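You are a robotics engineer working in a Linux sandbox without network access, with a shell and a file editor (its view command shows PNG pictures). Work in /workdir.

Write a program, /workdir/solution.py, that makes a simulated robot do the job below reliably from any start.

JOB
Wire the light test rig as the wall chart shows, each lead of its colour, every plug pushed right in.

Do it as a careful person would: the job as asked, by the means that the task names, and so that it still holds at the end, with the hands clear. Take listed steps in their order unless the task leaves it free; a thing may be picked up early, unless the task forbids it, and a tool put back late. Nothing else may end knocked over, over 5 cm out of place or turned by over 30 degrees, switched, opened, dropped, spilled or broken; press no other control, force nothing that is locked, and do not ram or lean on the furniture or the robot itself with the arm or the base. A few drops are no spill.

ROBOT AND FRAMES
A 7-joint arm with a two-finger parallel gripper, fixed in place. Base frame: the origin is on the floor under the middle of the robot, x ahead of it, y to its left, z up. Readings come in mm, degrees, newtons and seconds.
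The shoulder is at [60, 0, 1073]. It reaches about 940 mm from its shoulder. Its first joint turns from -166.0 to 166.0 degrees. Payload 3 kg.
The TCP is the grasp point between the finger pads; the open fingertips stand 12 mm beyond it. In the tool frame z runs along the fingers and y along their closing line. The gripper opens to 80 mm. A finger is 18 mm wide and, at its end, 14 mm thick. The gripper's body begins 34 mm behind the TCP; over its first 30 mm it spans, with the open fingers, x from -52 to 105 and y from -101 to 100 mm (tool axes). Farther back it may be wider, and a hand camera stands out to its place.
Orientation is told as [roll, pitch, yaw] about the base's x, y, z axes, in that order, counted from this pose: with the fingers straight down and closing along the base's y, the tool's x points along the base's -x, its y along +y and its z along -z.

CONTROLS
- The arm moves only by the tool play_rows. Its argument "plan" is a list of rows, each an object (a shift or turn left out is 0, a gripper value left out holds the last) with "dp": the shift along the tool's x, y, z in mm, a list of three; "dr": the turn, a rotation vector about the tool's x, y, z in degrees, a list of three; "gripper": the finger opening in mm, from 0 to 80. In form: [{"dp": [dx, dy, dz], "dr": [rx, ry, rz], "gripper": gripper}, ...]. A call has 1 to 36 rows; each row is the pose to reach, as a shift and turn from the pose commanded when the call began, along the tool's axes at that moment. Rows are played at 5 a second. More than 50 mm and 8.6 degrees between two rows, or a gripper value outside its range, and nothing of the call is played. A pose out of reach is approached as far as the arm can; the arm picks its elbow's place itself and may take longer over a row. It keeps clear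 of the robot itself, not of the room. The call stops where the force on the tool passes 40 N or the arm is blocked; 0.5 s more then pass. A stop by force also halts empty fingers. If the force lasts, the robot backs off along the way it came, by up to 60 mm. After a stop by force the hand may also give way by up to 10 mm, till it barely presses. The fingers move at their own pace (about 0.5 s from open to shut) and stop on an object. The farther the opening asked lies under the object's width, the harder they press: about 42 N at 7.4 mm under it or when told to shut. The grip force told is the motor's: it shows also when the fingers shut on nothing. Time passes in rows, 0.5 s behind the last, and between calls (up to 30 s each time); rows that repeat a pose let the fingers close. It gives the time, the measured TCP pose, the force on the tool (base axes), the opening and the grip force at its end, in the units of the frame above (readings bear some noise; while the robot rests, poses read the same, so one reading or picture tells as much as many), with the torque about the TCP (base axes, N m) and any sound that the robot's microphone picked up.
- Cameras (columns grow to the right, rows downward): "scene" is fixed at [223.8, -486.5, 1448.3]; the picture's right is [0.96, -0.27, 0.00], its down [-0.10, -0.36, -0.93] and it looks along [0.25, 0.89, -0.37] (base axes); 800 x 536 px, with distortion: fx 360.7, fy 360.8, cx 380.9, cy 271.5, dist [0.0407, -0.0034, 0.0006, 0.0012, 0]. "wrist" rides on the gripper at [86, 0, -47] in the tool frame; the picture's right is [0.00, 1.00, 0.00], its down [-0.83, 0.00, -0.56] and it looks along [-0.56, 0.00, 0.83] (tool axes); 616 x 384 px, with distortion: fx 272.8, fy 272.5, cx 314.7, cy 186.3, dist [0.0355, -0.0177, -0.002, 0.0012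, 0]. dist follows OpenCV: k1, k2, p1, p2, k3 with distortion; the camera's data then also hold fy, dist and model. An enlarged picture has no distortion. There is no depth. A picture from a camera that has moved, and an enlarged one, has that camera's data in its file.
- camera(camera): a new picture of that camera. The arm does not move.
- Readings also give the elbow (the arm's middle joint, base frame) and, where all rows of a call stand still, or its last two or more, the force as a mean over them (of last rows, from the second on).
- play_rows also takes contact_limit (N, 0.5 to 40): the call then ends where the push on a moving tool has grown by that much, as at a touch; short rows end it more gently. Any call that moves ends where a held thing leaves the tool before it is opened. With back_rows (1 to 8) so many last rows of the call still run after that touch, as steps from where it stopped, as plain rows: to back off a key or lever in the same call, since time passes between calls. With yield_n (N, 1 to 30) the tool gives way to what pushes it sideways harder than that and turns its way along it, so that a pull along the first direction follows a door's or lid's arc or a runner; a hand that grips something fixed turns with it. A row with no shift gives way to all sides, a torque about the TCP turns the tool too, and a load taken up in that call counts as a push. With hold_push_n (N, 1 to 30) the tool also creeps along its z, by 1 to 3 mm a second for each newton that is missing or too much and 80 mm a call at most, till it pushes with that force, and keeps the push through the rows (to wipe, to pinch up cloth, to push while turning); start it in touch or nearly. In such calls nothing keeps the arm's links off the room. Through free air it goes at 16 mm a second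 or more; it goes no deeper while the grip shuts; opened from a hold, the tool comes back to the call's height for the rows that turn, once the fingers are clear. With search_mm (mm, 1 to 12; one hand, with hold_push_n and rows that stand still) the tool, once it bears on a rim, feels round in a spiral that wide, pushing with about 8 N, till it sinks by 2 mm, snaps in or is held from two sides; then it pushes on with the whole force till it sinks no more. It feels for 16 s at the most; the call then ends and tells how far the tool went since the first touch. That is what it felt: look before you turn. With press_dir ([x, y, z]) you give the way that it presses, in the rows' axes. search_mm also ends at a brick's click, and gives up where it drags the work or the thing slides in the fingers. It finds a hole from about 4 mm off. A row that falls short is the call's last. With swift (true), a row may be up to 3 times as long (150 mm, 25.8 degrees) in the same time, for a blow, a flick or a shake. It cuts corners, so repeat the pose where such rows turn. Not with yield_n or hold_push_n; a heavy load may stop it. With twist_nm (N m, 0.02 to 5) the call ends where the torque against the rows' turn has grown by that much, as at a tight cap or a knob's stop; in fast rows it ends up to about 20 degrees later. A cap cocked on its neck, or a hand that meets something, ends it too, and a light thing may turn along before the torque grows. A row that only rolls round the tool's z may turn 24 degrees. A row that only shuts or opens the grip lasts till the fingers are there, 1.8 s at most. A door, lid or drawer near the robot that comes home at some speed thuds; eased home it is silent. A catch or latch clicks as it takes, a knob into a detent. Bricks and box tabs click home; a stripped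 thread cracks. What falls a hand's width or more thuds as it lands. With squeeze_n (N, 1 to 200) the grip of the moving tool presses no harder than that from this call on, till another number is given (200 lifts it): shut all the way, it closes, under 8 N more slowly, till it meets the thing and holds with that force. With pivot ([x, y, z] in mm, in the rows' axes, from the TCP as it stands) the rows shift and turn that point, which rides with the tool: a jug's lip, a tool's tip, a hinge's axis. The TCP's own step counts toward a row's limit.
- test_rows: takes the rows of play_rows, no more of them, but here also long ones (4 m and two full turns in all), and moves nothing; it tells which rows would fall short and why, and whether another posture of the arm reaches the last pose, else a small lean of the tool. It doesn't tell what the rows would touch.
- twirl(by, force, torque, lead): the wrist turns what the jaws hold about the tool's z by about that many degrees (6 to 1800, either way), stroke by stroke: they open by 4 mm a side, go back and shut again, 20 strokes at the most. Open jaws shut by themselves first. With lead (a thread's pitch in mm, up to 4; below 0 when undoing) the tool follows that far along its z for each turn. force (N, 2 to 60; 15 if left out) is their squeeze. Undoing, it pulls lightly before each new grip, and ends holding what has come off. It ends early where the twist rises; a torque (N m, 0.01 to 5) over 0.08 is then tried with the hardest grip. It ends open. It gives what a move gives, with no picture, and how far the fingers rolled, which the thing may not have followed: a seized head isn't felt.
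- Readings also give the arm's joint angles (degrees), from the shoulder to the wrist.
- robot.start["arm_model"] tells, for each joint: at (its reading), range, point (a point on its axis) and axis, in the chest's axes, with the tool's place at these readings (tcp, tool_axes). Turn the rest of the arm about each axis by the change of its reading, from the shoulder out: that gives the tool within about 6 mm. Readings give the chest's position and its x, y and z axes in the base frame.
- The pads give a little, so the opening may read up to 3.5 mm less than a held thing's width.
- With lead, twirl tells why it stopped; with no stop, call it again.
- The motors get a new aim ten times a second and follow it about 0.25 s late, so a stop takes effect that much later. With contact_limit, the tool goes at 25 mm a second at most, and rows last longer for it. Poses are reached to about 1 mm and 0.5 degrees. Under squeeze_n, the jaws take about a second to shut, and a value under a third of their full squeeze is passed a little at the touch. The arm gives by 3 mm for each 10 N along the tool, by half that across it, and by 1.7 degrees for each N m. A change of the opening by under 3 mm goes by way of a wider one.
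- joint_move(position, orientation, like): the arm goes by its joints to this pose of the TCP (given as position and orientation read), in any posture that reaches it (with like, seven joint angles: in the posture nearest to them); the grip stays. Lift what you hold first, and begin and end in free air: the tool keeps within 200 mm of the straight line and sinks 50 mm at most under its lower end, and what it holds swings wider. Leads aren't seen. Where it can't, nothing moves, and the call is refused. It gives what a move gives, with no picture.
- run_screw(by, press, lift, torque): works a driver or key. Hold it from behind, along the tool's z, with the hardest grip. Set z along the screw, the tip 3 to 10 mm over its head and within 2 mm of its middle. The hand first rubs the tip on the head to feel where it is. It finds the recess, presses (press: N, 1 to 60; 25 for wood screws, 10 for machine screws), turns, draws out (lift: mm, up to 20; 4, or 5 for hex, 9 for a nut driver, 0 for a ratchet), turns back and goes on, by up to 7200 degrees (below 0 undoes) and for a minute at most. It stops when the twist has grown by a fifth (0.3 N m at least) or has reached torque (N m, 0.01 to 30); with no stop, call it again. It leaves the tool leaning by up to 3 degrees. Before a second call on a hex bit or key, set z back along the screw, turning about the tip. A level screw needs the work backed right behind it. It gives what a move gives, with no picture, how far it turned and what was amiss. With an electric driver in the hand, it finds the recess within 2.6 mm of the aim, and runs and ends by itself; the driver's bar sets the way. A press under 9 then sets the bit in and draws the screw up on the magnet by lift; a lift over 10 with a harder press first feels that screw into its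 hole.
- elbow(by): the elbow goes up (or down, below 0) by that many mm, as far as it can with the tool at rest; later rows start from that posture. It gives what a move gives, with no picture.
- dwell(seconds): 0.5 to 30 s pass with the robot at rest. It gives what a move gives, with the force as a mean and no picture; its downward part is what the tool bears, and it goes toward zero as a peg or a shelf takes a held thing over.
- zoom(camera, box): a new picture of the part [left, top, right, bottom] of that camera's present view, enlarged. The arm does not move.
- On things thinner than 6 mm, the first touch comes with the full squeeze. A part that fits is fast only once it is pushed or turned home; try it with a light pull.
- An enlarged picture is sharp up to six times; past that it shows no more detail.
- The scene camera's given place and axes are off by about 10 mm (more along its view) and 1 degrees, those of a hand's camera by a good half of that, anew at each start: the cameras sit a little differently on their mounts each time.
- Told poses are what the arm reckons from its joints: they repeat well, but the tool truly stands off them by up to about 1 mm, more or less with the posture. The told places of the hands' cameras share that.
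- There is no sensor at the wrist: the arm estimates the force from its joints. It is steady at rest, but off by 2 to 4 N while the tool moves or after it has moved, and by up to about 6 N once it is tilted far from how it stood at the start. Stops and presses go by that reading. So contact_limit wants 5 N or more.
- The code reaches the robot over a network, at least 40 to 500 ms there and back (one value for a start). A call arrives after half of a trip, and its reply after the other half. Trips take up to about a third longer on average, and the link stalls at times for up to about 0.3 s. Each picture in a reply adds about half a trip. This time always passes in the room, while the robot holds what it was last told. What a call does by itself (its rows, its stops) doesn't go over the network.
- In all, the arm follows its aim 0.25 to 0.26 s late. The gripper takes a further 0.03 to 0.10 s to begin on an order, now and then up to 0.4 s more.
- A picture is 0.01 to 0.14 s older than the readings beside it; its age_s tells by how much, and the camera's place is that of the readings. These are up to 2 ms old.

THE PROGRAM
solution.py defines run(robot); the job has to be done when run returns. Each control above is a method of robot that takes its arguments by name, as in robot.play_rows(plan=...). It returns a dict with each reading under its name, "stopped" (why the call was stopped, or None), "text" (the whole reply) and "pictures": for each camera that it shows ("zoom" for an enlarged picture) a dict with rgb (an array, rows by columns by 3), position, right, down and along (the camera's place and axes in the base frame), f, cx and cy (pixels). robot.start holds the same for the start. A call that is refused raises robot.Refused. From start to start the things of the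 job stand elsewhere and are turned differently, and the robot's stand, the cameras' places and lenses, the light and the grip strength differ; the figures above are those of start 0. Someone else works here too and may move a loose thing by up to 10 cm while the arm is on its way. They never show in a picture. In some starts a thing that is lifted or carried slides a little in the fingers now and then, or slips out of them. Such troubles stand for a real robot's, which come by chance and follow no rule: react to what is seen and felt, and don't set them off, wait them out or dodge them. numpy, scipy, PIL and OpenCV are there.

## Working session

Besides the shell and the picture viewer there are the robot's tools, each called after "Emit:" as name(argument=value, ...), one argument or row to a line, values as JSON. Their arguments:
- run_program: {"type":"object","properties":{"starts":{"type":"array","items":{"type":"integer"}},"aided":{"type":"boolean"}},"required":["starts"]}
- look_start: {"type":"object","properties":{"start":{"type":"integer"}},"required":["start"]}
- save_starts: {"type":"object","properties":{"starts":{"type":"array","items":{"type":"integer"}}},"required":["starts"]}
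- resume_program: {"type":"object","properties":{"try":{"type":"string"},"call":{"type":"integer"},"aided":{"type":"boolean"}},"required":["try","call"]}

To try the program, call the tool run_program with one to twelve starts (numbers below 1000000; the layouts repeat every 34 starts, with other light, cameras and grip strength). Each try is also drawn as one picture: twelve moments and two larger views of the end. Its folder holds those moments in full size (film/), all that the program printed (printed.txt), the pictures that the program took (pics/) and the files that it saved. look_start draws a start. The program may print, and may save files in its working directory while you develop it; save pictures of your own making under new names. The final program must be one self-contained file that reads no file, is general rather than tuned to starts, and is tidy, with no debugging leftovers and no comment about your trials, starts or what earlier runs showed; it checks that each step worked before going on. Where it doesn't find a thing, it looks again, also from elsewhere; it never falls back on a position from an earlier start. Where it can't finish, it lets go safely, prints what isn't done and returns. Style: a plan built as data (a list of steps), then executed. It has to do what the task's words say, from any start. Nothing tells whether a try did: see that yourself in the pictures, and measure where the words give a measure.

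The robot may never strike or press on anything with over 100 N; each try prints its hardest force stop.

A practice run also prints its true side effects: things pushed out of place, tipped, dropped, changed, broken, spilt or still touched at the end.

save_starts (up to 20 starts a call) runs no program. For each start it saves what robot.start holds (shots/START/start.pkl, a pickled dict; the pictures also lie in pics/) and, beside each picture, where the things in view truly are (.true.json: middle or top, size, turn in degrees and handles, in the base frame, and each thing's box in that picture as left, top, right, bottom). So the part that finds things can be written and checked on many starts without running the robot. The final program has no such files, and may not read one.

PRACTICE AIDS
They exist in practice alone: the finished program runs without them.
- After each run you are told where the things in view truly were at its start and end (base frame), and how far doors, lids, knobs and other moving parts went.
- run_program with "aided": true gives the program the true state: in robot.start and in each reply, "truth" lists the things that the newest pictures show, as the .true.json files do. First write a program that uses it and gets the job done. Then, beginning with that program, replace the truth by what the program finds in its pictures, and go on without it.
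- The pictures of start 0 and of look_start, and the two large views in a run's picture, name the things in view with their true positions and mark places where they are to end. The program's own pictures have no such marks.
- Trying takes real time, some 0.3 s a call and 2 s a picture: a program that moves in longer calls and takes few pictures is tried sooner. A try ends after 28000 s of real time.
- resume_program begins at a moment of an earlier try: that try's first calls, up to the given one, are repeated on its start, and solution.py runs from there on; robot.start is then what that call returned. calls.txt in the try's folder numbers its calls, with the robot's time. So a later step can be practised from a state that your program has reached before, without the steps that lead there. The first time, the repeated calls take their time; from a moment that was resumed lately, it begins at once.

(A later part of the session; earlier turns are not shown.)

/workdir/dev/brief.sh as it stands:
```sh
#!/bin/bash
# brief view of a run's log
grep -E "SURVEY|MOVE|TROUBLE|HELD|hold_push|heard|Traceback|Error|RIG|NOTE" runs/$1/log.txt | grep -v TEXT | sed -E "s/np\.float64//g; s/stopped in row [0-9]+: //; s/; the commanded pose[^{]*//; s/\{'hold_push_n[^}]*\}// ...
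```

View /workdir/tmp/a.png

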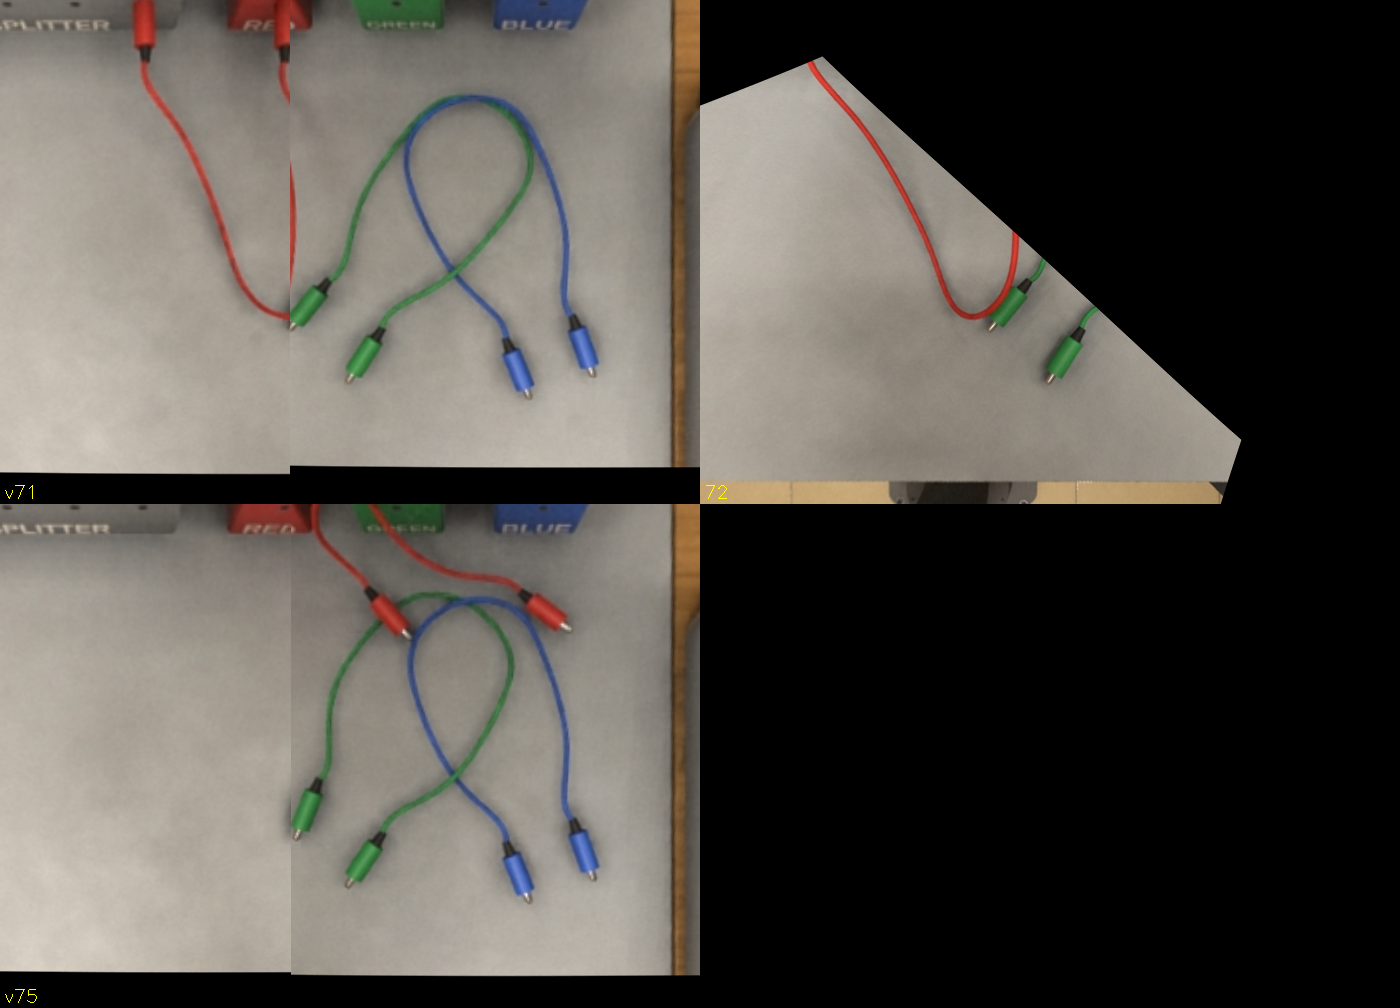

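```bash
cd /workdir && for s in 130 124 128; do dev/brief.sh 027_start$s 175 | grep -E "^  v|HELD|TROUBLE|hold|went|  #" | grep -B3 -A7 -m1 TROUBLE | cut -c1-150; echo; done; dev/brief.sh 027_start128 175 | grep -E "^  v|HELD|TROUBLE|hold|went|  #" | grep -B13 -A16 -m1 TROUBLE | cut -c1-130
```

```text
   HELD v56 [((0, 90), [0.0, 4.9, -8.8])]
   #217 t476 insert/push_in play10  at 186.4,-18.7,49.2 w12.9 f[ 1. -9.  1.]  sank{'went': [3.9, 4.1, -0.3], 'heard': 'snap'}
  v61 MOVE splitter A PLUG cost 1.56 swing 74 g(181,-148)@-74 f1 (-6,0) a0 k0 g6 l4.7 d24
TROUBLE in pick the fingers closed on nothing
  v65 MOVE splitter A SHIFT cost 4.88 swing 82 g(184,-147)@-82 f1 (0,0) a-14 k0 g4.5 l4.7 d0.0
   #252 t540 lay_down/carry play11  at 77.0,-194.5,115.1 w12.5 f[ 0.  0. -0.]   {'heard': 'pop'}
   #259 t554 look_over_bench play10  at 219.5,-110.7,305.7 w79.8 f[ 1. -0.  1.]   {'heard': 'thud'}
  v70 MOVE green IN PLUG cost 2.30 swing -89 g(125,-146)@89 f1 (-6,0) a0 k0 g6 l4.7 d6
   HELD v71 [((-178, 88), [-0.3, 5.8, -11.4])]
   #278 t604 insert/push_in play10  at 186.2,-19.1,53.4 w12.2 f[ 1. -9.  0.]  sank{'went': [4.3, 5.3, 0.0], 'heard': 'snap'}
  v76 MOVE splitter A PLUG cost 0.00 swing -108 g(231,-154)@108 f1 (-6,0) a0 k0 g6 l0.7 d0

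   HELD v48 [((-179, 90), [-0.2, 4.7, -6.9])]
   #190 t381 insert/push_in play10  at -256.3,-17.4,49.4 w12.6 f[  0. -10.  -2.]  sank{'went': [3.6, 4.0, 0.1], 'heard': 'snap'}
  v52 MOVE supply OUT SHIFT cost 2.94 swing -206 k(-278,-85)@-154 f1 (14,0) a-27 k0 g4.5 l0.7 d0.0
TROUBLE in pick the fingers closed on nothing
  v56 MOVE supply OUT SHIFT cost 3.16 swing -177 k(-295,-82)@177 f-1 (0,0) a0 k0 g4.5 l0.7 d0.0
  v61 MOVE supply OUT PLUG cost 0.93 swing -182 k(-313,-129)@-178 f1 (-6,0) a-8 k20 g6 l0.7 d0
   HELD v62 [((118, 55), [0.2, 4.7, 1.1])]
   #253 t517 insert/push_in play10  at -340.4,-20.6,56.8 w13.0 f[ 2. -9. -0.]   {'went': [1.9, 1.7, 6.8]}
   #254 t525 insert/push_in play10  at -341.3,-20.6,56.7 w13.0 f[  2. -10.  -3.]  sank{'went': [-0.7, 0.4, -0.1]}
   HELD v63 [((123, 62), [0.7, 4.7, 1.4])]
   #260 t543 insert/push_in play10  at -340.0,-21.8,52.0 w13.0 f[  1. -10.  -1.]  sank{'went': [2.3, 1.0, 6.0]}

   HELD v78 [((0, 90), [-0.4, 4.0, -7.0])]
   #309 t712 insert/push_in play10  at -44.1,-20.4,51.3 w12.7 f[ 1. -9.  1.]  sank{'went': [1.5, 1.8, 1.9]}
   #310 t720 insert/push_in play10  at -44.6,-20.0,51.9 w12.7 f[ 2. -8.  1.]  sank{'went': [0.0, 0.7, 0.6]}
TROUBLE in insert the plug did not snap in
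  v83 MOVE splitter B PLUG cost 0.60 swing 142 b(310,-255)@-142 f1 (-6,0) a-8 k10 g6 l0.7 d0
   HELD v84 [((-1, 89), [0.4, 4.4, -7.7])]
   #340 t796 insert/push_in play10  at -44.2,-19.9,47.7 w12.7 f[ 1. -9.  0.]   {'went': [3.1, 3.5, -2.3]}
   #341 t813 insert/push_in play10  at -42.7,-19.8,47.8 w12.7 f[ 2. -7. -1.]   {'went': [1.3, -1.0, -0.1]}
   HELD v85 [((2, 107), [0.1, 5.4, -7.1])]
   #347 t835 insert/push_in play10  at -44.6,-22.7,44.1 w12.7 f[  2. -10.  -1.]  sank{'went': [3.0, 3.5, -2.0]}
   #348 t844 insert/push_in play10  at -45.5,-22.1,45.3 w12.7 f[ 1. -9.  0.]  sank{'went': [-0.1, 1.0, 1.1]}

   HELD v66 [((1, 89), [-0.6, 4.2, -8.1])]
   #252 t537 insert/push_in play10  at -340.2,-17.4,50.0 w12.4 f[  1. -10.   1.]  sank{'went': [4.0, 3.9, 0.0], 'heard': 'snap'}
  v70 MOVE splitter B SHIFT cost 2.27 swing -201 b(294,-263)@-159 f-1 (-7,0) a14 k0 g4.5 l0.7 d0.0
  v75 MOVE splitter B PLUG cost 0.00 swing -120 b(177,-200)@120 f1 (-6,0) a0 k0 g6 l0.7 d0
   HELD v76 [((0, 90), [0.6, 5.0, -8.0])]
   #295 t639 insert/push_in play10  at -43.3,-20.9,50.7 w12.9 f[ 1. -8. -0.]  sank{'went': [1.8, 1.3, 1.2]}
   #296 t647 insert/push_in play10  at -43.5,-20.4,51.7 w12.7 f[-0. -7.  2.]  sank{'went': [0.4, 0.3, 1.0]}
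   HELD v77 [((-1, 99), [-0.2, 5.7, -6.5])]
   #302 t675 insert/push_in play10  at -43.8,-22.8,44.9 w12.7 f[ 1. -7. -0.]   {'went': [1.6, 1.0, -0.6]}
   #303 t692 insert/push_in play10  at -44.8,-22.8,44.5 w12.7 f[ 2. -9. -1.]   {'went': [-0.7, 1.1, -0.7]}
   HELD v78 [((0, 90), [-0.4, 4.0, -7.0])]
   #309 t712 insert/push_in play10  at -44.1,-20.4,51.3 w12.7 f[ 1. -9.  1.]  sank{'went': [1.5, 1.8, 1.9]}
   #310 t720 insert/push_in play10  at -44.6,-20.0,51.9 w12.7 f[ 2. -8.  1.]  sank{'went': [0.0, 0.7, 0.6]}
TROUBLE in insert the plug did not snap in
  v83 MOVE splitter B PLUG cost 0.60 swing 142 b(310,-255)@-142 f1 (-6,0) a-8 k10 g6 l0.7 d0
   HELD v84 [((-1, 89), [0.4, 4.4, -7.7])]
   #340 t796 insert/push_in play10  at -44.2,-19.9,47.7 w12.7 f[ 1. -9.  0.]   {'went': [3.1, 3.5, -2.3]}
   #341 t813 insert/push_in play10  at -42.7,-19.8,47.8 w12.7 f[ 2. -7. -1.]   {'went': [1.3, -1.0, -0.1]}
   HELD v85 [((2, 107), [0.1, 5.4, -7.1])]
   #347 t835 insert/push_in play10  at -44.6,-22.7,44.1 w12.7 f[  2. -10.  -1.]  sank{'went': [3.0, 3.5, -2.0]}
   #348 t844 insert/push_in play10  at -45.5,-22.1,45.3 w12.7 f[ 1. -9.  0.]  sank{'went': [-0.1, 1.0, 1.1]}
   HELD v86 [((1, 96), [0.4, 4.4, -7.6])]
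   #354 t872 insert/push_in play10  at -43.7,-20.5,49.7 w12.7 f[ 1. -8.  0.]   {'went': [1.7, 1.2, 1.5]}
   #355 t880 insert/push_in play10  at -44.0,-17.3,51.7 w12.7 f[-0. -8. -2.]  sank{'went': [1.8, 2.4, 1.8], 'heard': 'snap'}
  v90 MOVE blue IN SHIFT cost 1.57 swing 220 b(-43,-158)@140 f-1 (0,0) a0 k0 g4.5 l0.7 d0.0
  v94 MOVE blue IN SHIFT cost 3.08 swing 151 b(-8,-198)@-151 f-1 (0,0) a0 k0 g4.5 l0.7 d0.0
  v99 MOVE blue IN PLUG cost 0.00 swing 108 b(44,-195)@-108 f1 (-6,0) a0 k0 g6 l0.7 d0
   HELD v100 [((180, 90), [0.3, 3.8, -8.3])]
   #417 t1006 insert/push_in play10  at 282.1,-18.0,50.1 w12.7 f[ -1. -10.   3.]  sank{'went': [3.9, 3.8, 0.4], 'heard': 'snap'}
```

```bash
cd /workdir && wc -l src/*.py && cat src/00_head.py src/10_arm.py src/20_view.py
```

```text
   90 src/00_head.py
  112 src/10_arm.py
   84 src/20_view.py
   92 src/30_rig.py
   41 src/35_chart.py
  270 src/40_bench.py
  213 src/50_grasp.py
  437 src/60_job.py
 1339 total
"""Wire the light test rig as its wall chart shows.

Lengths are in mm and angles in degrees. The rig frame has s along the row of boxes (to the
right), n toward the wall (0 at the boxes' fronts) and z up from the bench. A heading is the way
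that a plug's tip, or the hand camera's view, points when seen from above.
"""
import itertools
from collections import Counter
from contextlib import suppress
from dataclasses import dataclass, replace
from functools import partial
from typing import Callable

import cv2
import numpy as np
from scipy import ndimage, optimize
from scipy.spatial.transform import Rotation

UP = np.array([0.0, 0.0, 1.0])
COLOURS = ("red", "green", "blue", "black")

# The rig's build: places of the sockets along s, and the spans of its boxes.
SOCKETS = {"supply OUT": -340.0, "dimmer IN": -256.0, "dimmer OUT": -204.0, "splitter IN": -132.0,
           "splitter A": -88.0, "splitter B": -44.0, "splitter C": 0.0,
           "red IN": 92.0, "green IN": 187.0, "blue IN": 282.0}
SOCKET_Z = 42.0
BOX_DEPTH, WALL = 80.0, 120.0
BENCH_LEFT, BENCH_RIGHT, BENCH_FRONT = -418, 382, -328
USUAL_BENCH_HEIGHT = 740.0
PLUG_LENGTH, PLUG_BODY, PLUG_RADIUS = 48.0, 28.0, 7.0
CABLE_LENGTHS = {"red": 405.0, "green": 405.0, "blue": 405.0, "black": 315.0}
CABLE_STEP = 5.0


class Trouble(Exception):
    """A step did not work."""


def bearing(heading):
    return np.array([np.cos(np.radians(heading)), np.sin(np.radians(heading)), 0.0])


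def heading_of(vector):
    return float(np.degrees(np.arctan2(vector[1], vector[0])))


def wrap(angle):
    return (angle + 180.0) % 360.0 - 180.0


def unit(vector):
    return vector / np.linalg.norm(vector, axis=-1, keepdims=True)


def disc(radius):
    reach = int(np.ceil(radius))
    y, x = np.mgrid[-reach:reach + 1, -reach:reach + 1]
    return (np.hypot(x, y) <= radius).astype(np.uint8)


def corners(low, high):
    return np.array(list(itertools.product(*zip(low, high))), float)


@dataclass
class Frame:
    """An upright frame: s to the right of its heading, n along it, z up."""
    origin: np.ndarray
    heading: float

    @property
    def axes(self):
        return np.array([bearing(self.heading - 90), bearing(self.heading), UP])

    def world(self, s, n, z):
        return self.origin + np.stack(np.broadcast_arrays(s, n, z), -1) @ self.axes

    def local(self, points):
        return (np.asarray(points) - self.origin) @ self.axes.T

    def at(self, spots, z):
        return self.world(np.real(spots), np.imag(spots), z)

    def heading_of(self, way):
        return self.heading + float(np.angle(way / 1j, deg=True))

    def spot_of(self, points):
        return self.local(points) @ (1, 1j, 0)


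# ---------------------------------------------------------------- the arm

TOOL_DOWN = np.diag([-1.0, 1.0, -1.0])
WRIST_BACK, WRIST_IN = 207.0, 88.0    # the wrist's middle lies behind the TCP, and in toward the shoulder
STRETCH_RANGE = (225.0, 705.0)        # from the shoulder to the wrist, with the elbow folded and straight


@dataclass
class Pose:
    """A pose of the hand. With a lean above 0 the fingers point ahead and the camera is low.

    The heading is not wrapped, so that the difference of two poses tells which way to turn.
    """
    place: np.ndarray
    heading: float
    lean: float = 0.0

    @property
    def axes(self):
        return Rotation.from_euler("ZY", [self.heading, -self.lean], degrees=True).as_matrix() @ TOOL_DOWN

    def shifted(self, by):
        return Pose(self.place + by, self.heading, self.lean)

    def toward(self, other, step=40.0, turn=7.0):
        """The poses on the straight way to another one."""
        shift, swing, tilt = other.place - self.place, other.heading - self.heading, other.lean - self.lean
        count = int(np.ceil(max(np.linalg.norm(shift) / step, np.hypot(swing, tilt) / turn, 1)))
        return [Pose(self.place + shift * t, self.heading + swing * t, self.lean + tilt * t)
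                for t in np.arange(1, count + 1) / count]


class Arm:
    """Moves the hand through poses and keeps the newest readings."""

    def __init__(self, robot):
        self.robot = robot
        self.shoulder = np.array(robot.start["chest position"]) + robot.start["arm_model"]["point"][0]
        self.take(robot.start)

    def take(self, reply):
        self.reply = reply
        self.joints = np.array(reply["joint angles"], float)
        self.width = float(reply["gripper_width"])
        self.force = np.array(reply.get("mean force", reply["ft_force"]), float)
        self.axes = Rotation.from_euler("xyz", reply["orientation"], degrees=True).as_matrix() @ TOOL_DOWN
        place, ahead = np.array(reply["position"], float), heading_of(self.axes[:, 1]) - 90
        wound = self.azimuth(place) - self.joints[4] * np.cos(np.radians(self.joints[5])) - self.joints[6]
        lean = np.degrees(np.arctan2(self.axes[:, 2] @ bearing(ahead), -self.axes[2, 2]))
        self.pose = Pose(place, wound + wrap(ahead - wound), float(lean))
        return reply

    def azimuth(self, place):
        return heading_of(place - self.shoulder)

    def stretch(self, pose):
        """How far the wrist would stand from the shoulder."""
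        joint = pose.place - WRIST_BACK * pose.axes[:, 2]
        return np.linalg.norm(joint - WRIST_IN * bearing(self.azimuth(joint)) - self.shoulder)

    def stands_at(self, pose):
        return np.linalg.norm(self.pose.place - pose.place) < 4 and abs(self.pose.heading - pose.heading) < 2.5

    def rows(self, poses):
        return [{"dp": (self.axes.T @ (pose.place - self.pose.place)).tolist(),
                 "dr": Rotation.from_matrix(self.axes.T @ pose.axes).as_rotvec(degrees=True).tolist()}
                for pose in poses]

    def play(self, rows, **options):
        try:
            return self.take(self.robot.play_rows(plan=rows, **options))
        except self.robot.Refused as refusal:
            raise Trouble(f"a move was refused: {refusal}") from refusal

    def move(self, *waypoints, opening=None, step=40.0, turn=7.0, **options):
        """Go through the waypoints and settle; tells whether the last one was reached."""
        poses = []
        for before, after in zip((self.pose,) + waypoints, waypoints):
            poses += before.toward(after, step, turn)
        while poses:
            swing = np.cumsum(np.abs(np.diff([self.pose.heading] + [pose.heading for pose in poses])))
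            count = min(34, int(np.sum(swing < 165)))
            part, poses = poses[:count], poses[count:]
            rows = self.rows(part if poses else part + part[-1:] * 2)
            if opening is not None:
                rows[0]["gripper"] = opening
            stopped = self.play(rows, **options)["stopped"]
            if not stopped and not self.stands_at(part[-1]):
                rest = self.pose.toward(part[-1], step, turn)[:34]
                stopped = self.play(self.rows(rest + rest[-1:] * 2), **options)["stopped"]
            if stopped or not self.stands_at(part[-1]):
                return False
        return True

    def go(self, *waypoints, **options):
        if not self.move(*waypoints, **options):
            raise Trouble("the hand did not get where it was sent")

    def grip(self, opening):
        self.play([{"gripper": float(opening)}] * 4)
        return self.width

    def straighten(self):
        """Bring an elbow that has swung aside back over the arm. The hand must be in free air."""
        if abs(self.joints[2]) > 30:
            azimuth = self.azimuth(self.pose.place)
            like = [azimuth, 0, 0, self.joints[3], 0, self.joints[5], azimuth - self.pose.heading]
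            with suppress(self.robot.Refused):
                self.take(self.robot.joint_move(position=self.reply["position"], orientation=self.reply["orientation"],
                                                like=[float(angle) for angle in like]))


# ---------------------------------------------------------------- pictures

class View:
    """A picture with its camera. `mount` corrects the camera's told place and axes."""

    def __init__(self, picture, mount=None, hand=None):
        self.rgb, self.hand = np.asarray(picture["rgb"]), hand
        self.told_place = np.array(picture["position"], float)
        self.told_axes = Rotation.from_matrix([picture["right"], picture["down"], picture["along"]]).as_matrix()
        self.focal = np.array([picture["f"], picture.get("fy", picture["f"])], float)
        self.centre = np.array([picture["cx"], picture["cy"]], float)
        self.distortion = np.array(picture.get("dist", np.zeros(5)), float)
        self.correct(np.zeros(6) if mount is None else mount)

    def correct(self, mount):
        self.place = self.told_place + mount[:3] @ self.told_axes
        self.axes = Rotation.from_rotvec(mount[3:], degrees=True).as_matrix() @ self.told_axes

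    def pixel(self, points):
        seen = (np.asarray(points, float) - self.place) @ self.axes.T
        x, y = np.moveaxis(np.clip(seen[..., :2] / np.maximum(seen[..., 2:], 1.0), -1.8, 1.8), -1, 0)
        k1, k2, p1, p2, k3 = self.distortion
        r = x * x + y * y
        gain = 1 + r * (k1 + r * (k2 + r * k3))
        bent = np.stack([x * gain + 2 * p1 * x * y + p2 * (r + 2 * x * x),
                         y * gain + 2 * p2 * x * y + p1 * (r + 2 * y * y)], -1)
        return bent * self.focal + self.centre

    def ray(self, pixels):
        bent = (np.asarray(pixels, float) - self.centre) / self.focal
        flat = cv2.undistortPoints(bent.reshape(-1, 1, 2), np.eye(3), self.distortion).reshape(bent.shape)
        return unit(np.concatenate([flat, np.ones_like(flat[..., :1])], -1) @ self.axes)

    def at_height(self, pixels, height):
        ray = self.ray(pixels)
        return self.place + ray * ((height - self.place[2]) / ray[..., 2:])

    def sample(self, points, image=None):
        """The picture's values at a 2-D grid of points."""
        pixels = self.pixel(points).astype(np.float32)
        return cv2.remap(self.rgb if image is None else image, pixels[..., 0], pixels[..., 1], cv2.INTER_LINEAR)

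    def outline(self, *solids):
        """A mask of the pixels that convex solids, given by their corners, cover."""
        mask = np.zeros(self.rgb.shape[:2], np.uint8)
        for solid in solids:
            cv2.fillConvexPoly(mask, cv2.convexHull(np.round(self.pixel(solid)).astype(np.int32)), 1)
        return mask

    def unhidden(self):
        """A mask of the pixels that the fingers leave free."""
        place, axes, width = self.hand
        finger = np.vstack([corners((-12, width / 2 - 3, -6), (10, width / 2 + 18, 13.5)),
                            corners((-13, width / 2 - 3, -45), (13, width / 2 + 32, -30))])
        mask = 1 - self.outline(*(place + finger * (1, side, 1) @ axes.T for side in (1, -1)))
        mask[[0, 1, -2, -1]] = mask[:, [0, 1, -2, -1]] = 0
        return mask


class Eye:
    """The hand camera."""

    def __init__(self, arm):
        self.arm, self.mount = arm, np.zeros(6)
        view = View(arm.robot.start["pictures"]["wrist"])
        self.seat = arm.axes.T @ (view.place - arm.pose.place), view.axes @ arm.axes

    def view_of(self, picture):
        return View(picture, self.mount, (self.arm.pose.place, self.arm.axes, self.arm.width))

    def look(self):
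        return self.view_of(self.arm.robot.camera(camera="wrist")["pictures"]["wrist"])

    def pose_for(self, place, heading, tilt):
        """The hand's pose that puts the camera there, looking `tilt` ahead of straight down."""
        along = self.seat[1][2]
        pose = Pose(place, heading, tilt - np.degrees(np.arctan2(-along[0], along[2])))
        return pose.shifted(-pose.axes @ self.seat[0])


def purity(rgb):
    """By how much red, green and blue each exceed the other two."""
    return rgb - np.maximum(np.roll(rgb, 1, -1), np.roll(rgb, 2, -1))
```

```bash
cd /workdir && cat src/40_bench.py
```

```text
# ---------------------------------------------------------------- seeing the leads

def patch(along, across):
    """Spots that fill a rectangle of a plug's own plane, and its mirror image beyond the axis."""
    spots = np.add.outer(*(np.linspace(a, b, int((b - a) / 2.5) + 2) * k for (a, b), k in ((along, 1), (across, 1j))))
    return np.r_[spots.ravel(), spots.ravel().conj()]


# Where a plug shows its colour or black, and where it does not: weight, colour (else its own), spots.
PLUG_LOOKS = [(1.0, None, patch((-13, 13), (1, 6))), (-0.5, None, patch((-13, 13), (8.5, 10.5))),
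              (-0.3, None, patch((15.5, 18), (1, 6))), (-0.3, None, patch((-21, -17), (5.5, 7.5))),
              (0.4, "black", patch((-23, -16), (0.5, 2))), (-0.3, "black", patch((16, 22), (0.5, 2))),
              (0.2, None, patch((-29, -26), (0.5, 1)))]
REAR_LOOKS = [(0.5, None, patch((-14.5, -12), (4, 6))), (-0.4, None, patch((-20.5, -18), (5, 7))),
              (0.5, "black", patch((-23, -18), (0.5, 2))), (0.2, None, patch((-30, -27), (0.5, 1)))]
FIT_STAGES = [(4, np.arange(0, 360, 15)), (4, np.r_[-8:9:8, 164:197:8]), (1.5, np.arange(-12, 13, 4)),
              (0.5, np.arange(-3, 4))]


@dataclass(eq=False)
class Plug:
    """A plug's middle and the way that its tip points, as complex numbers s + n j; it may dip its tip."""
    colour: str
    spot: complex
    way: complex
    likeness: float = 0.0
    socket: str = None
    dip: float = 0.0

    @property
    def tail(self):
        return self.spot - self.way * PLUG_LENGTH / 2

    def overlaps(self, other):
        mine, theirs = (plug.spot + plug.way * np.arange(-12, 13, 3) for plug in (self, other))
        return np.abs(mine[:, None] - theirs).min() < 9


class TopView:
    """A picture redrawn as a map of the bench with 1 mm cells, and split by the leads' colours."""

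    def __init__(self, view, rig):
        self.view, self.rig, self.corner = view, rig, complex(BENCH_LEFT, BENCH_FRONT)
        self.nadir = rig.spot_of(view.place)
        spots = np.add.outer(1j * np.arange(BENCH_FRONT, 0), np.arange(BENCH_LEFT, BENCH_RIGHT))
        points = rig.at(spots, PLUG_RADIUS)
        self.seen = cv2.erode(view.sample(points, view.unhidden()), disc(3), borderValue=0).astype(np.float32)
        rgb = view.sample(points)
        rgb[self.seen == 0] = np.median(rgb[self.seen > 0], axis=0)
        ground = cv2.resize(cv2.medianBlur(rgb[::3, ::3].copy(), 21), rgb.shape[1::-1])
        ratio = rgb / cv2.GaussianBlur(ground.astype(np.float32) + 1, (0, 0), 5)
        tint = purity(ratio)
        matt = cv2.morphologyEx(ratio.max(-1), cv2.MORPH_OPEN, disc(2))
        paints = [*np.moveaxis((tint - 0.06) / (0.5, 0.22, 0.33), -1, 0),
                  (0.65 - matt) / 0.3 - 6 * np.maximum(tint.max(-1) - 0.06, 0)]
        self.paint = {colour: np.clip(paint, 0, 1) * self.seen for colour, paint in zip(COLOURS, paints)}

    def read(self, layer, spots):
        cells = np.asarray(spots) - self.corner
        return ndimage.map_coordinates(layer, [cells.imag.ravel(), cells.real.ravel()], order=1).reshape(cells.shape)

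    def lowered(self, spots, z=SOCKET_Z):
        """Where raised things show on this map."""
        height = self.rig.local(self.view.place)[2]
        return self.nadir + (spots - self.nadir) * (height - PLUG_RADIUS) / (height - z)

    def socket_plug(self, due):
        """A plug that is due in a socket, as its rear shows; its likeness is low if the socket is empty."""
        spots = due.spot + np.add.outer(np.arange(-2, 2.1, 1.0), 1j * np.arange(-11, 5, 0.5)).ravel()
        scores = sum(weight * self.read(self.paint[paint or due.colour], self.lowered(spots[:, None] + 1j * shape))
                     .mean(1) for weight, paint, shape in REAR_LOOKS)
        return replace(due, spot=spots[scores.argmax()], likeness=scores.max())

    def as_shown(self, plug):
        """The plug, put where its cable begins on this map."""
        return replace(plug, spot=self.lowered(plug.tail) + plug.spot - plug.tail) if plug.socket else plug

    def likeness(self, colour, spots, ways):
        return sum(weight * self.read(self.paint[paint or colour], spots[:, None] + ways[:, None] * shape).mean(1)
                   for weight, paint, shape in PLUG_LOOKS)

    def fit(self, colour, spot):
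        """The plug near a spot that is most like what the map shows."""
        way = 1.0
        for shift, turns in FIT_STAGES:
            steps = shift * np.arange(-2, 3)
            a, b, turn = (grid.ravel() for grid in np.meshgrid(steps, steps[1:-1], turns))
            ways = way * np.exp(1j * np.radians(turn))
            spots = spot + ways * (a + 1j * b)
            scores = self.likeness(colour, spots, ways)
            spot, way = spots[scores.argmax()], ways[scores.argmax()]
        body = spot + way * patch((-11, 11), (0.5, 5.5))
        solid = np.mean(np.max([self.read(paint, body) for paint in self.paint.values()], 0) > 0.35)
        return Plug(colour, spot, way, scores.max() - 2 * (1 - solid))

    def dip(self, side_view, plug):
        """How far its cable tips a plug onto its nose: the slope at which this map and one from aside agree."""
        def mismatch(dip, aside):
            heights = PLUG_RADIUS + (PLUG_BODY / 2 - shape.real) * np.tan(np.radians(dip))
            mine, theirs = (top.read(top.paint[plug.colour], top.lowered(plug.spot + plug.way * (shape + off), heights))
                            for top, off in ((self, 0), (side_view, 1j * aside)))
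            return np.mean((mine - theirs) ** 2) + (aside ** 2 + abs(dip) / 4) / 1000

        shape = np.add.outer(np.arange(-36, PLUG_BODY / 2, 1.5), 1j * np.arange(-11, 11.1, 0.5)).ravel()
        return min(itertools.product(range(-6, 33, 2), np.arange(-2.5, 2.6, 0.5)), key=lambda fit: mismatch(*fit))[0]

    def plugs(self, colour, reach):
        """The loose plugs of a colour within `reach` to either side of the camera."""
        depth = cv2.distanceTransform((self.paint[colour] > 0.4).astype(np.uint8), cv2.DIST_L2, 5)
        depth[:, np.abs(np.arange(BENCH_LEFT, BENCH_RIGHT) - self.nadir.real) > reach] = 0
        found = []
        while depth.max() > 4:
            row, column = np.unravel_index(depth.argmax(), depth.shape)
            found.append(self.fit(colour, self.corner + complex(column, row)))
            middle = found[-1].spot - self.corner
            for x, y in ((column, row), (middle.real, middle.imag)):
                cv2.circle(depth, (int(x), int(y)), 9, 0, -1)
        return found

    def cable(self, colour):
        """Masks of the thin lines of a colour, and of what may hide such lines."""
        drawn = (self.paint[colour] > 0.45).astype(np.uint8)
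        hidden = np.max([self.seen == 0, cv2.morphologyEx(drawn, cv2.MORPH_OPEN, disc(5))]
                        + [self.paint[other] > 0.3 for other in COLOURS if other != colour], 0)
        hidden = cv2.dilate(hidden.astype(np.uint8), disc(2)) > 0
        return (drawn > 0) & ~hidden, hidden

    def follow(self, plug, length):
        """Step by step, the likeliest courses of a plug's cable, with their last ways and their costs."""
        drawn, hidden = self.cable(plug.colour)
        off = np.minimum((ndimage.distance_transform_edt(~drawn) / 3) ** 2, np.where(hidden, 0.4, 1.2)) - 0.6
        turns = np.radians([-160, -45, -32, -22, -15, -9, -4, 0, 4, 9, 15, 22, 32, 45, 160, 180])
        courses, ways = np.array([[self.as_shown(plug).tail]]), np.array([-plug.way])
        bends = costs = np.zeros(1)
        for _ in range(int(length / CABLE_STEP)):
            ways = ways[:, None] * np.exp(1j * turns)
            spots = courses[:, -1:] + ways * CABLE_STEP
            costs = (costs[:, None] + 0.9 + self.read(off, spots) + self.read(off, spots + ways * CABLE_STEP) / 2
                     + np.minimum(2 * turns ** 2 + 4 * (turns - bends[:, None]) ** 2, 4)).ravel()
            spots, ways, order = spots.ravel(), ways.ravel(), costs.argsort()
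            cells = np.round(spots / 2.5) + 1000 * np.round(np.angle(ways) / 0.2)
            kept = order[np.sort(np.unique(cells[order], return_index=True)[1])[:600]]
            courses, bends = np.c_[courses[kept // len(turns)], spots[kept]], turns[kept % len(turns)]
            ways, costs = ways[kept], costs[kept]
            yield courses, ways, costs

    def course(self, plug, length):
        """The likeliest course of a plug's cable, and where along it the cable shows."""
        *_, (courses, _, _) = self.follow(plug, length)
        near = cv2.dilate(self.cable(plug.colour)[0].astype(np.float32), disc(1.5))
        return courses[0], self.read(near, courses[0]) > 0.5

    def links(self, plugs):
        """For each two plugs, how unlike one cable the best course between them is, and that course."""
        best = {}
        for plug in plugs:
            due = CABLE_LENGTHS[plug.colour]
            for courses, ways, costs in self.follow(plug, due + 80):
                misfit = max(abs(CABLE_STEP * (courses.shape[1] - 1) - due) - 35, 0) / 8
                for other in plugs:
                    arrival = costs + misfit + np.abs(courses[:, -1] - self.as_shown(other).tail) / 3 \
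                        + 2 * np.abs(ways - other.way)
                    best[frozenset((plug, other))] = min(
                        best.get(frozenset((plug, other)), (np.inf, None)), (arrival.min(), courses[arrival.argmin()]),
                        key=lambda link: link[0])
        return best

    def covered(self, colour, courses):
        """The area of a colour's cable that lies along some courses."""
        along = np.zeros(self.seen.shape, np.uint8)
        for cells in (course - self.corner for course in courses):
            cv2.polylines(along, [np.c_[cells.real, cells.imag].round().astype(np.int32)], False, 1, 9)
        return np.sum(self.cable(colour)[0] * along, dtype=int)


class Twins:
    """Keeps track of which ends belong together where two leads share a colour.

    A guess has a cost, four ends (two of one lead, then two of the other) and for each end a leeway,
    which tells how readily it may have moved since.
    """
    STILL, DRAGGED = 12.0, 50.0

    def __init__(self):
        self.guesses, self.stirred = [(0.0, (None,) * 4, (self.STILL,) * 4)], True

    def note(self, plug, moved):
        """Take in that the hand puts a plug somewhere else, which may drag its mate along."""
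        for k, (cost, ends, leeways) in enumerate(self.guesses):
            for i in (i for i, end in enumerate(ends) if end is plug):
                self.guesses[k] = (cost, ends[:i] + (moved,) + ends[i + 1:],
                                   leeways[:i ^ 1] + (self.DRAGGED,) + leeways[(i ^ 1) + 1:])
                self.stirred = True

    @staticmethod
    def drift(old, new, leeway):
        if old is None or new is None:
            return 0.0
        if new.socket:
            return 50.0 * (new.socket != old.socket)
        return min(abs(new.spot - old.spot) + 25 * abs(new.way - old.way), 150) / leeway

    @staticmethod
    def side_by_side(a, b):
        """Whether two plugs lie as the ends of one lead do when it is laid out folded."""
        across = (b.spot - a.spot) / a.way
        apart = abs(across.imag) + 1j * across.real
        return not (a.socket or b.socket) and abs(a.way - b.way) < 0.3 and abs(apart - 52) < 12

    def looks(self, pairing, links, top):
        """How badly a pairing fits the picture."""
        whole = [pair for pair in pairing if None not in pair]
        shown = sum(top.covered(next(iter(pair)).colour, [links[pair][1] for pair in whole]) for pair in whole[:1])
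        return sum(min(links[pair][0], 20) - 8 * self.side_by_side(*pair) for pair in whole) - shown / 50

    def pairs(self, ends, top):
        """Sort the ends now seen into two leads."""
        steps = [(sum(map(self.drift, before, order, leeways)), cost, before, order)
                 for order in itertools.permutations((ends + [None] * 4)[:4]) for cost, before, leeways in self.guesses]
        links = top.links(ends) if self.stirred or min(step[0] for step in steps) > 3 else None
        best = {}
        for drift, cost, before, order in sorted(steps, key=lambda step: step[0] + step[1]):
            pairing = frozenset((frozenset(order[:2]), frozenset(order[2:])))
            if pairing not in best:
                best[pairing] = (cost + drift + (self.looks(pairing, links, top) if links else 0),
                                 tuple(new or old for new, old in zip(order, before)), (self.STILL,) * 4)
        self.guesses, self.stirred = sorted(best.values(), key=lambda guess: guess[0]), False
        likeliest = self.guesses[0][1]
        return [[end for end in pair if end in ends] for pair in (likeliest[:2], likeliest[2:])]


class Survey:
    """The plugs in the sockets and on the bench, and the room between the leads, from top views."""

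    def __init__(self, tops, seats):
        self.tops, self.read = tops, tops[0].read
        found = [max((top.socket_plug(due) for top in tops if abs((top.nadir - due.spot).real) < 175),
                     key=lambda plug: plug.likeness) for due in seats]
        self.inserted = [plug for plug in found if plug.likeness > 0.6]
        sighted = [(plug.likeness - abs(plug.spot - top.nadir) / 2000, plug)
                   for top in tops for colour in COLOURS for plug in top.plugs(colour, 175)
                   if not any(plug.overlaps(top.as_shown(other)) for other in self.inserted)]
        self.loose = []
        for _, plug in sorted(sighted, key=lambda sighting: -sighting[0]):
            if plug.likeness > 0.8 and not any(plug.overlaps(other) for other in self.loose):
                self.loose.append(plug)
        columns = np.arange(BENCH_LEFT, BENCH_RIGHT)
        nearest = np.argmin([np.abs(columns - top.nadir.real) + 1000 * (1 - top.seen) for top in tops], 0)
        self.cover = {colour: np.choose(nearest, [top.paint[colour] > least for top in tops]).astype(np.float32)
                      for colour, least in zip(COLOURS, (0.4, 0.4, 0.4, 0.75))}
        self.clutter = np.max(list(self.cover.values()), 0)
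        self.bodies = np.zeros_like(self.clutter)
        for plug in self.loose:
            ends = [plug.spot + plug.way * along - tops[0].corner for along in (-8, 8)]
            cv2.line(self.bodies, *((round(end.real), round(end.imag)) for end in ends), 1.0, 11)
        self.room = cv2.distanceTransform((self.clutter + self.bodies == 0).astype(np.uint8), cv2.DIST_L2, 5)

    def top_over(self, spot):
        return min(self.tops, key=lambda top: abs(top.nadir - spot))

    def foreign(self, plug, spots):
        """How many of some spots show other things: cables beside the plug, cables across it, and other plugs."""
        own = (spots - plug.spot) / plug.way
        on_plug = (np.abs(own.imag) < np.interp(own.real, (-30, -18, 17, 17.1), (6, 10, 10, 4), left=0)) \
            & (own.real < PLUG_LENGTH / 2 + 2)
        on_body = (np.abs(own.imag) < 5) & (np.abs(own.real) < 10)
        across = sum(self.read(self.cover[colour], spots[on_body if colour == "black" else on_plug]).sum()
                     for colour in COLOURS if colour != plug.colour)
        return np.array([self.read(self.clutter, spots[~on_plug]).sum(), across,
                         self.read(self.bodies, spots[~on_plug]).sum()])
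```

```bash
cd /workdir && cat src/50_grasp.py
```

```text
# ---------------------------------------------------------------- choosing grasps

FINGER_REACH, FINGER_WIDTH, FINGER_THICKNESS = 12.0, 18.0, 14.0
PLUGGING_LEAN = 16.0                  # keeps the hand off the bulbs and the camera off the bench
PLUGGING_ALONG = -6.0                 # the fingers hold the rear of the plug's body
WRIST_RANGE = (-108.0, 198.0)         # the hand's headings, counted from the arm's own direction
LOW, RAISED = 0.7, 4.7                # the fingertips' heights; raised ones pass over a cable
HOVER, DRAG_COST = 130.0, 4.0


def lattice(low, high, pitch=14.0):
    return np.array(list(itertools.product(*(np.linspace(a, b, int((b - a) / pitch) + 2)
                                             for a, b in zip(low, high)))))


# The hand in tool axes: its body, the block on its front, the camera and the wrist.
HAND = np.vstack([lattice((-28, -101, -100), (28, 101, -34)), lattice((-52, -16, -77), (-29, 16, -43)),
                  lattice((30, -18, -75), (105, 18, -43)), lattice((-50, -50, -270), (50, 50, -100), 40)])
FINGER = np.vstack([corners((-9, 0, -10), (9, FINGER_THICKNESS, FINGER_REACH)), corners((-10, 0, -34), (10, 26, -25))])

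# What stands about, in the rig frame: the boxes, the knob, the bulbs, the wall and what adjoins the bench.
FIXTURES = [((-378, 0, 0), (315, WALL, 77)), ((-250, 20, 0), (-210, 60, 90)), ((72, 20, 0), (302, 60, 142)),
            ((-900, WALL, 0), (900, WALL + 200, 900)), ((BENCH_RIGHT + 6, -500, 0), (900, WALL, 100))]


@dataclass
class Grasp:
    """How the hand is put on a plug. Facing 1 has the camera over the cable, -1 over the tip.

    `along` is the place gripped, in the plug's own plane; behind its tail that is a piece of its cable,
    which runs the way `bend`.
    """
    plug: Plug
    facing: int
    lean: float
    along: complex
    aside: float = 0.0
    skew: float = 0.0
    lift: float = LOW
    gap: float = 6.0
    bend: complex = 1.0
    cost: float = 0.0

    @property
    def on_cable(self):
        return abs(self.along) > PLUG_LENGTH / 2

    @property
    def piece(self):
        """What comes between the fingers."""
        if not self.on_cable:
            return self.plug
        return Plug(self.plug.colour, self.plug.spot + self.plug.way * self.along, self.plug.way * self.bend)

    @property
    def opening(self):
        skew, radius = np.radians(abs(self.skew)), 3.0 if self.on_cable else PLUG_RADIUS
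        return 2 * radius / np.cos(skew) + FINGER_WIDTH * np.tan(skew) + 2 * (self.gap + abs(self.aside))

    @property
    def over_axis(self):
        lean = np.radians(abs(self.lean))
        return FINGER_REACH * np.cos(lean) + FINGER_WIDTH / 2 * np.sin(lean) + self.lift - PLUG_RADIUS

    @property
    def height(self):
        """The TCP's height over the bench. A plug that dips rests on the front edge of its body."""
        tipped = (PLUG_BODY / 2 - self.along.real) * np.sin(np.radians(self.plug.dip))
        return self.over_axis + tipped + (SOCKET_Z if self.plug.socket else PLUG_RADIUS)

    @property
    def way(self):
        return self.piece.way * self.facing * np.exp(1j * np.radians(self.skew))

    @property
    def spot(self):
        along = self.along + self.over_axis * np.sin(np.radians(self.plug.dip))
        return self.plug.spot + self.plug.way * along + 1j * self.way * self.aside

    def holding(self, plug):
        """The same hold once the fingers have lined the plug up, with the plug somewhere else."""
        return replace(self, plug=plug, aside=0.0, skew=0.0, gap=5.0)

    def likeness(self, other):
        """1 for much the same grasp, less for one near by."""
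        apart = abs(self.plug.spot + self.plug.way * self.along - other.plug.spot - other.plug.way * other.along)
        return 1.0 if apart < 6 and self.lift == other.lift else 0.3 * (apart < 25)


def natural_swing(plug, goal, anchor):
    """The turn that points a plug at the boxes without ever pointing it back along its own lead."""
    direct = np.angle(1j / plug.way, deg=True)
    now, then = plug.spot - anchor, goal - anchor
    swing = np.angle(then / now, deg=True) + np.angle(1j / then, deg=True) - np.angle(plug.way / now, deg=True)
    return float(direct if abs(direct) < 100 else swing)


class Planner:
    """Finds grasps and resting places that the wrist can reach and that leave the hand clear."""

    def __init__(self, arm, rig, survey, inserted, misses):
        self.arm, self.rig, self.survey, self.misses = arm, rig, survey, misses
        self.blocks = np.array(FIXTURES + [((plug.spot.real - 8, -42, 30), (plug.spot.real + 8, 0, 51))
                                           for plug in inserted], float)

    def pose(self, grasp):
        """The hand's pose for a grasp, with the heading as the wrist would wind to it."""
        place = self.rig.at(grasp.spot, grasp.height)
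        middle = self.arm.azimuth(place) + np.mean(WRIST_RANGE)
        return Pose(place, middle + wrap(self.rig.heading_of(grasp.way) - middle), grasp.lean - grasp.plug.dip)

    def clear(self, pose, opening):
        finger = FINGER + (0, opening / 2, 0)
        points = self.rig.local(pose.place + np.vstack([HAND, finger, finger * (1, -1, 1)]) @ pose.axes.T)[:, None]
        return np.maximum(self.blocks[:, 0] - points, points - self.blocks[:, 1]).max(-1).min() > 4

    def reachable(self, pose, spare=0.0):
        winding = pose.heading - self.arm.azimuth(pose.place)
        return WRIST_RANGE[0] + spare <= winding <= WRIST_RANGE[1] - spare \
            and STRETCH_RANGE[0] < self.arm.stretch(pose) < STRETCH_RANGE[1]

    def feasible(self, grasp, spare=0.0):
        pose = self.pose(grasp)
        return self.reachable(pose.shifted(HOVER * UP), spare) and self.clear(pose, grasp.opening)

    def in_the_way(self, grasp):
        """A cost for the things that the fingers would land on or sweep up."""
        reach = grasp.opening / 2 + FINGER_THICKNESS + 1
        zone = np.add.outer(np.arange(-12, 13, 1.5), 1j * np.arange(-reach, reach, 1.5))
        weights = (0.012 if grasp.lift >= RAISED else 0.32, 0.32, 1.0)
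        return self.survey.foreign(grasp.piece, grasp.spot + grasp.way * zone) @ weights

    def way_out(self, grasp):
        """The shift that draws a plug's tip from its socket, or from under a cable, before it is lifted."""
        back = -bearing(self.rig.heading_of(grasp.plug.way))
        if grasp.plug.socket:
            return 40 * back
        zone = np.add.outer(np.arange(12, 30.0), 1j * np.arange(-13, 14.0))
        if grasp.on_cable or self.survey.foreign(grasp.plug, grasp.plug.spot + grasp.plug.way * zone).sum() < 10:
            return np.zeros(3)
        return back * next((far for far in (30, 20, 10) if self.clear(self.pose(grasp).shifted(far * back), 14)), 0)

    def best(self, grasps, extra):
        """The cheapest feasible one of some grasps, or None. Those like a grasp that has failed cost more."""
        def cost(grasp):
            odd = (abs(grasp.skew) + abs(grasp.aside)) / 30 + (6 - grasp.gap) / 20 + (grasp.lift - LOW) / 6
            return odd + self.in_the_way(grasp) + 5 * sum(map(grasp.likeness, self.misses)) + extra(grasp)

        rated = [replace(grasp, cost=cost(grasp)) for grasp in grasps if grasp.opening <= 80]
        return next((grasp for grasp in sorted(rated, key=lambda grasp: grasp.cost) if self.feasible(grasp)), None)

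    def for_plugging(self, plug, swing, curl_cost):
        def extra(grasp):
            return curl_cost * (abs(self.rig.heading - self.pose(grasp).heading - swing) > 180)

        styles = itertools.product((0, -8, 8, -16, 16), (0, -10, 10, -20, 20), (LOW, RAISED), (6, 3))
        return self.best((Grasp(plug, 1, PLUGGING_LEAN, PLUGGING_ALONG, *style) for style in styles), extra)

    def for_shifting(self, plug, swing):
        """A grasp to lay the plug somewhere handier; at need one that only drags it out by its cable."""
        def extra(grasp):
            if grasp.on_cable:
                return DRAG_COST + abs(grasp.along) / 80
            pose = self.pose(grasp)
            end = pose.heading + swing - self.arm.azimuth(pose.place)
            return abs(grasp.along) / 30 + max(WRIST_RANGE[0] - 75 - end, end - WRIST_RANGE[1] - 75, 0) / 20

        course, shown = self.survey.top_over(plug.spot).course(plug, 130)
        course = (course - plug.spot) / plug.way
        pieces = [(course[i], np.exp(1j * np.angle(course[i - 1] - course[i + 1])))
                  for i in range(3, len(course) - 3, 2) if shown[i] and abs(course[i]) > 36]
        grasps = [Grasp(plug, facing, 0.0, along, skew=skew, gap=4.0, bend=bend)
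                  for facing, (along, bend), skew in itertools.product((1, -1), pieces, (0, -25, 25, -50, 50))]
        styles = itertools.product((0, -7, 7, 14), (0, -14, 14, -27, 27), (0, -15, 15, -30, 30), (LOW, RAISED))
        return self.best(grasps + [Grasp(plug, facing, 0.0, *style, gap=4.5) for style in styles for facing in (1, -1)],
                         extra)

    def resting_spots(self, move, near):
        """Spots where a plug may be laid, each with a cost; best is free room near a given spot."""
        spots = np.add.outer(np.arange(BENCH_LEFT + 60, BENCH_RIGHT - 110, 15.0),
                             1j * np.arange(BENCH_FRONT + 60, -90, 15.0)).ravel()
        costs = np.maximum(40 - self.survey.read(self.survey.room, spots), 0) / 12 \
            + np.abs(spots - near) / 200 + np.abs(spots - move.goal.spot) / 400 \
            + np.maximum(-200 - spots.imag, 0) / 50 \
            + np.maximum(np.abs(spots - move.anchor) - CABLE_LENGTHS[move.plug.colour] + 100, 0) / 15 \
            + np.maximum(70 - np.abs(spots - move.anchor), 0) / 25
        return spots, costs

    def laid_for_plugging(self, move):
        """The hold in which to lay the held plug down, turned so far that it can be taken up for plugging."""
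        grasp, hand = move.grasp, self.arm.pose
        swing = move.swing - (hand.heading - self.pose(grasp).heading) - grasp.skew
        spots, costs = self.resting_spots(move, grasp.plug.spot + self.rig.spot_of(hand.place) - grasp.spot)
        options = [(cost + abs(abs(left) - 45) / 120, spot, left) for cost, spot in zip(costs, spots)
                   for left in np.arange(0, abs(swing) + 15, 15.0) * np.sign(swing)]
        for _, spot, left in sorted(options, key=lambda option: option[0]):
            laid = grasp.holding(Plug(grasp.plug.colour, spot, 1j * np.exp(-1j * np.radians(left))))
            if abs(self.pose(laid).heading - hand.heading - (swing - left)) < 90 and self.feasible(laid) \
                    and self.feasible(Grasp(laid.plug, 1, PLUGGING_LEAN, PLUGGING_ALONG), 20):
                return laid
        return grasp

    def dragged_out(self, move):
        """The hold in which to leave the held cable, drawn away from its plug and not turned."""
        grasp, plug = move.grasp, move.plug
        pull = (grasp.spot - plug.spot) / abs(grasp.spot - plug.spot)
        spots, costs = self.resting_spots(move, plug.spot)
        held = spots + grasp.spot - plug.spot
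        costs += np.abs(spots - plug.spot - 70 * pull) / 40 + np.maximum(BENCH_FRONT + 25 - held.imag, 0) / 10 \
            + np.maximum(np.abs(held - move.anchor) + abs(grasp.along) - CABLE_LENGTHS[plug.colour] + 70, 0) / 10
        holds = (replace(grasp, plug=replace(plug, spot=spot)) for spot in spots[costs.argsort()])
        return next((hold for hold in holds if self.feasible(hold)
                     and abs(self.pose(hold).heading - self.arm.pose.heading) < 90), grasp)
```

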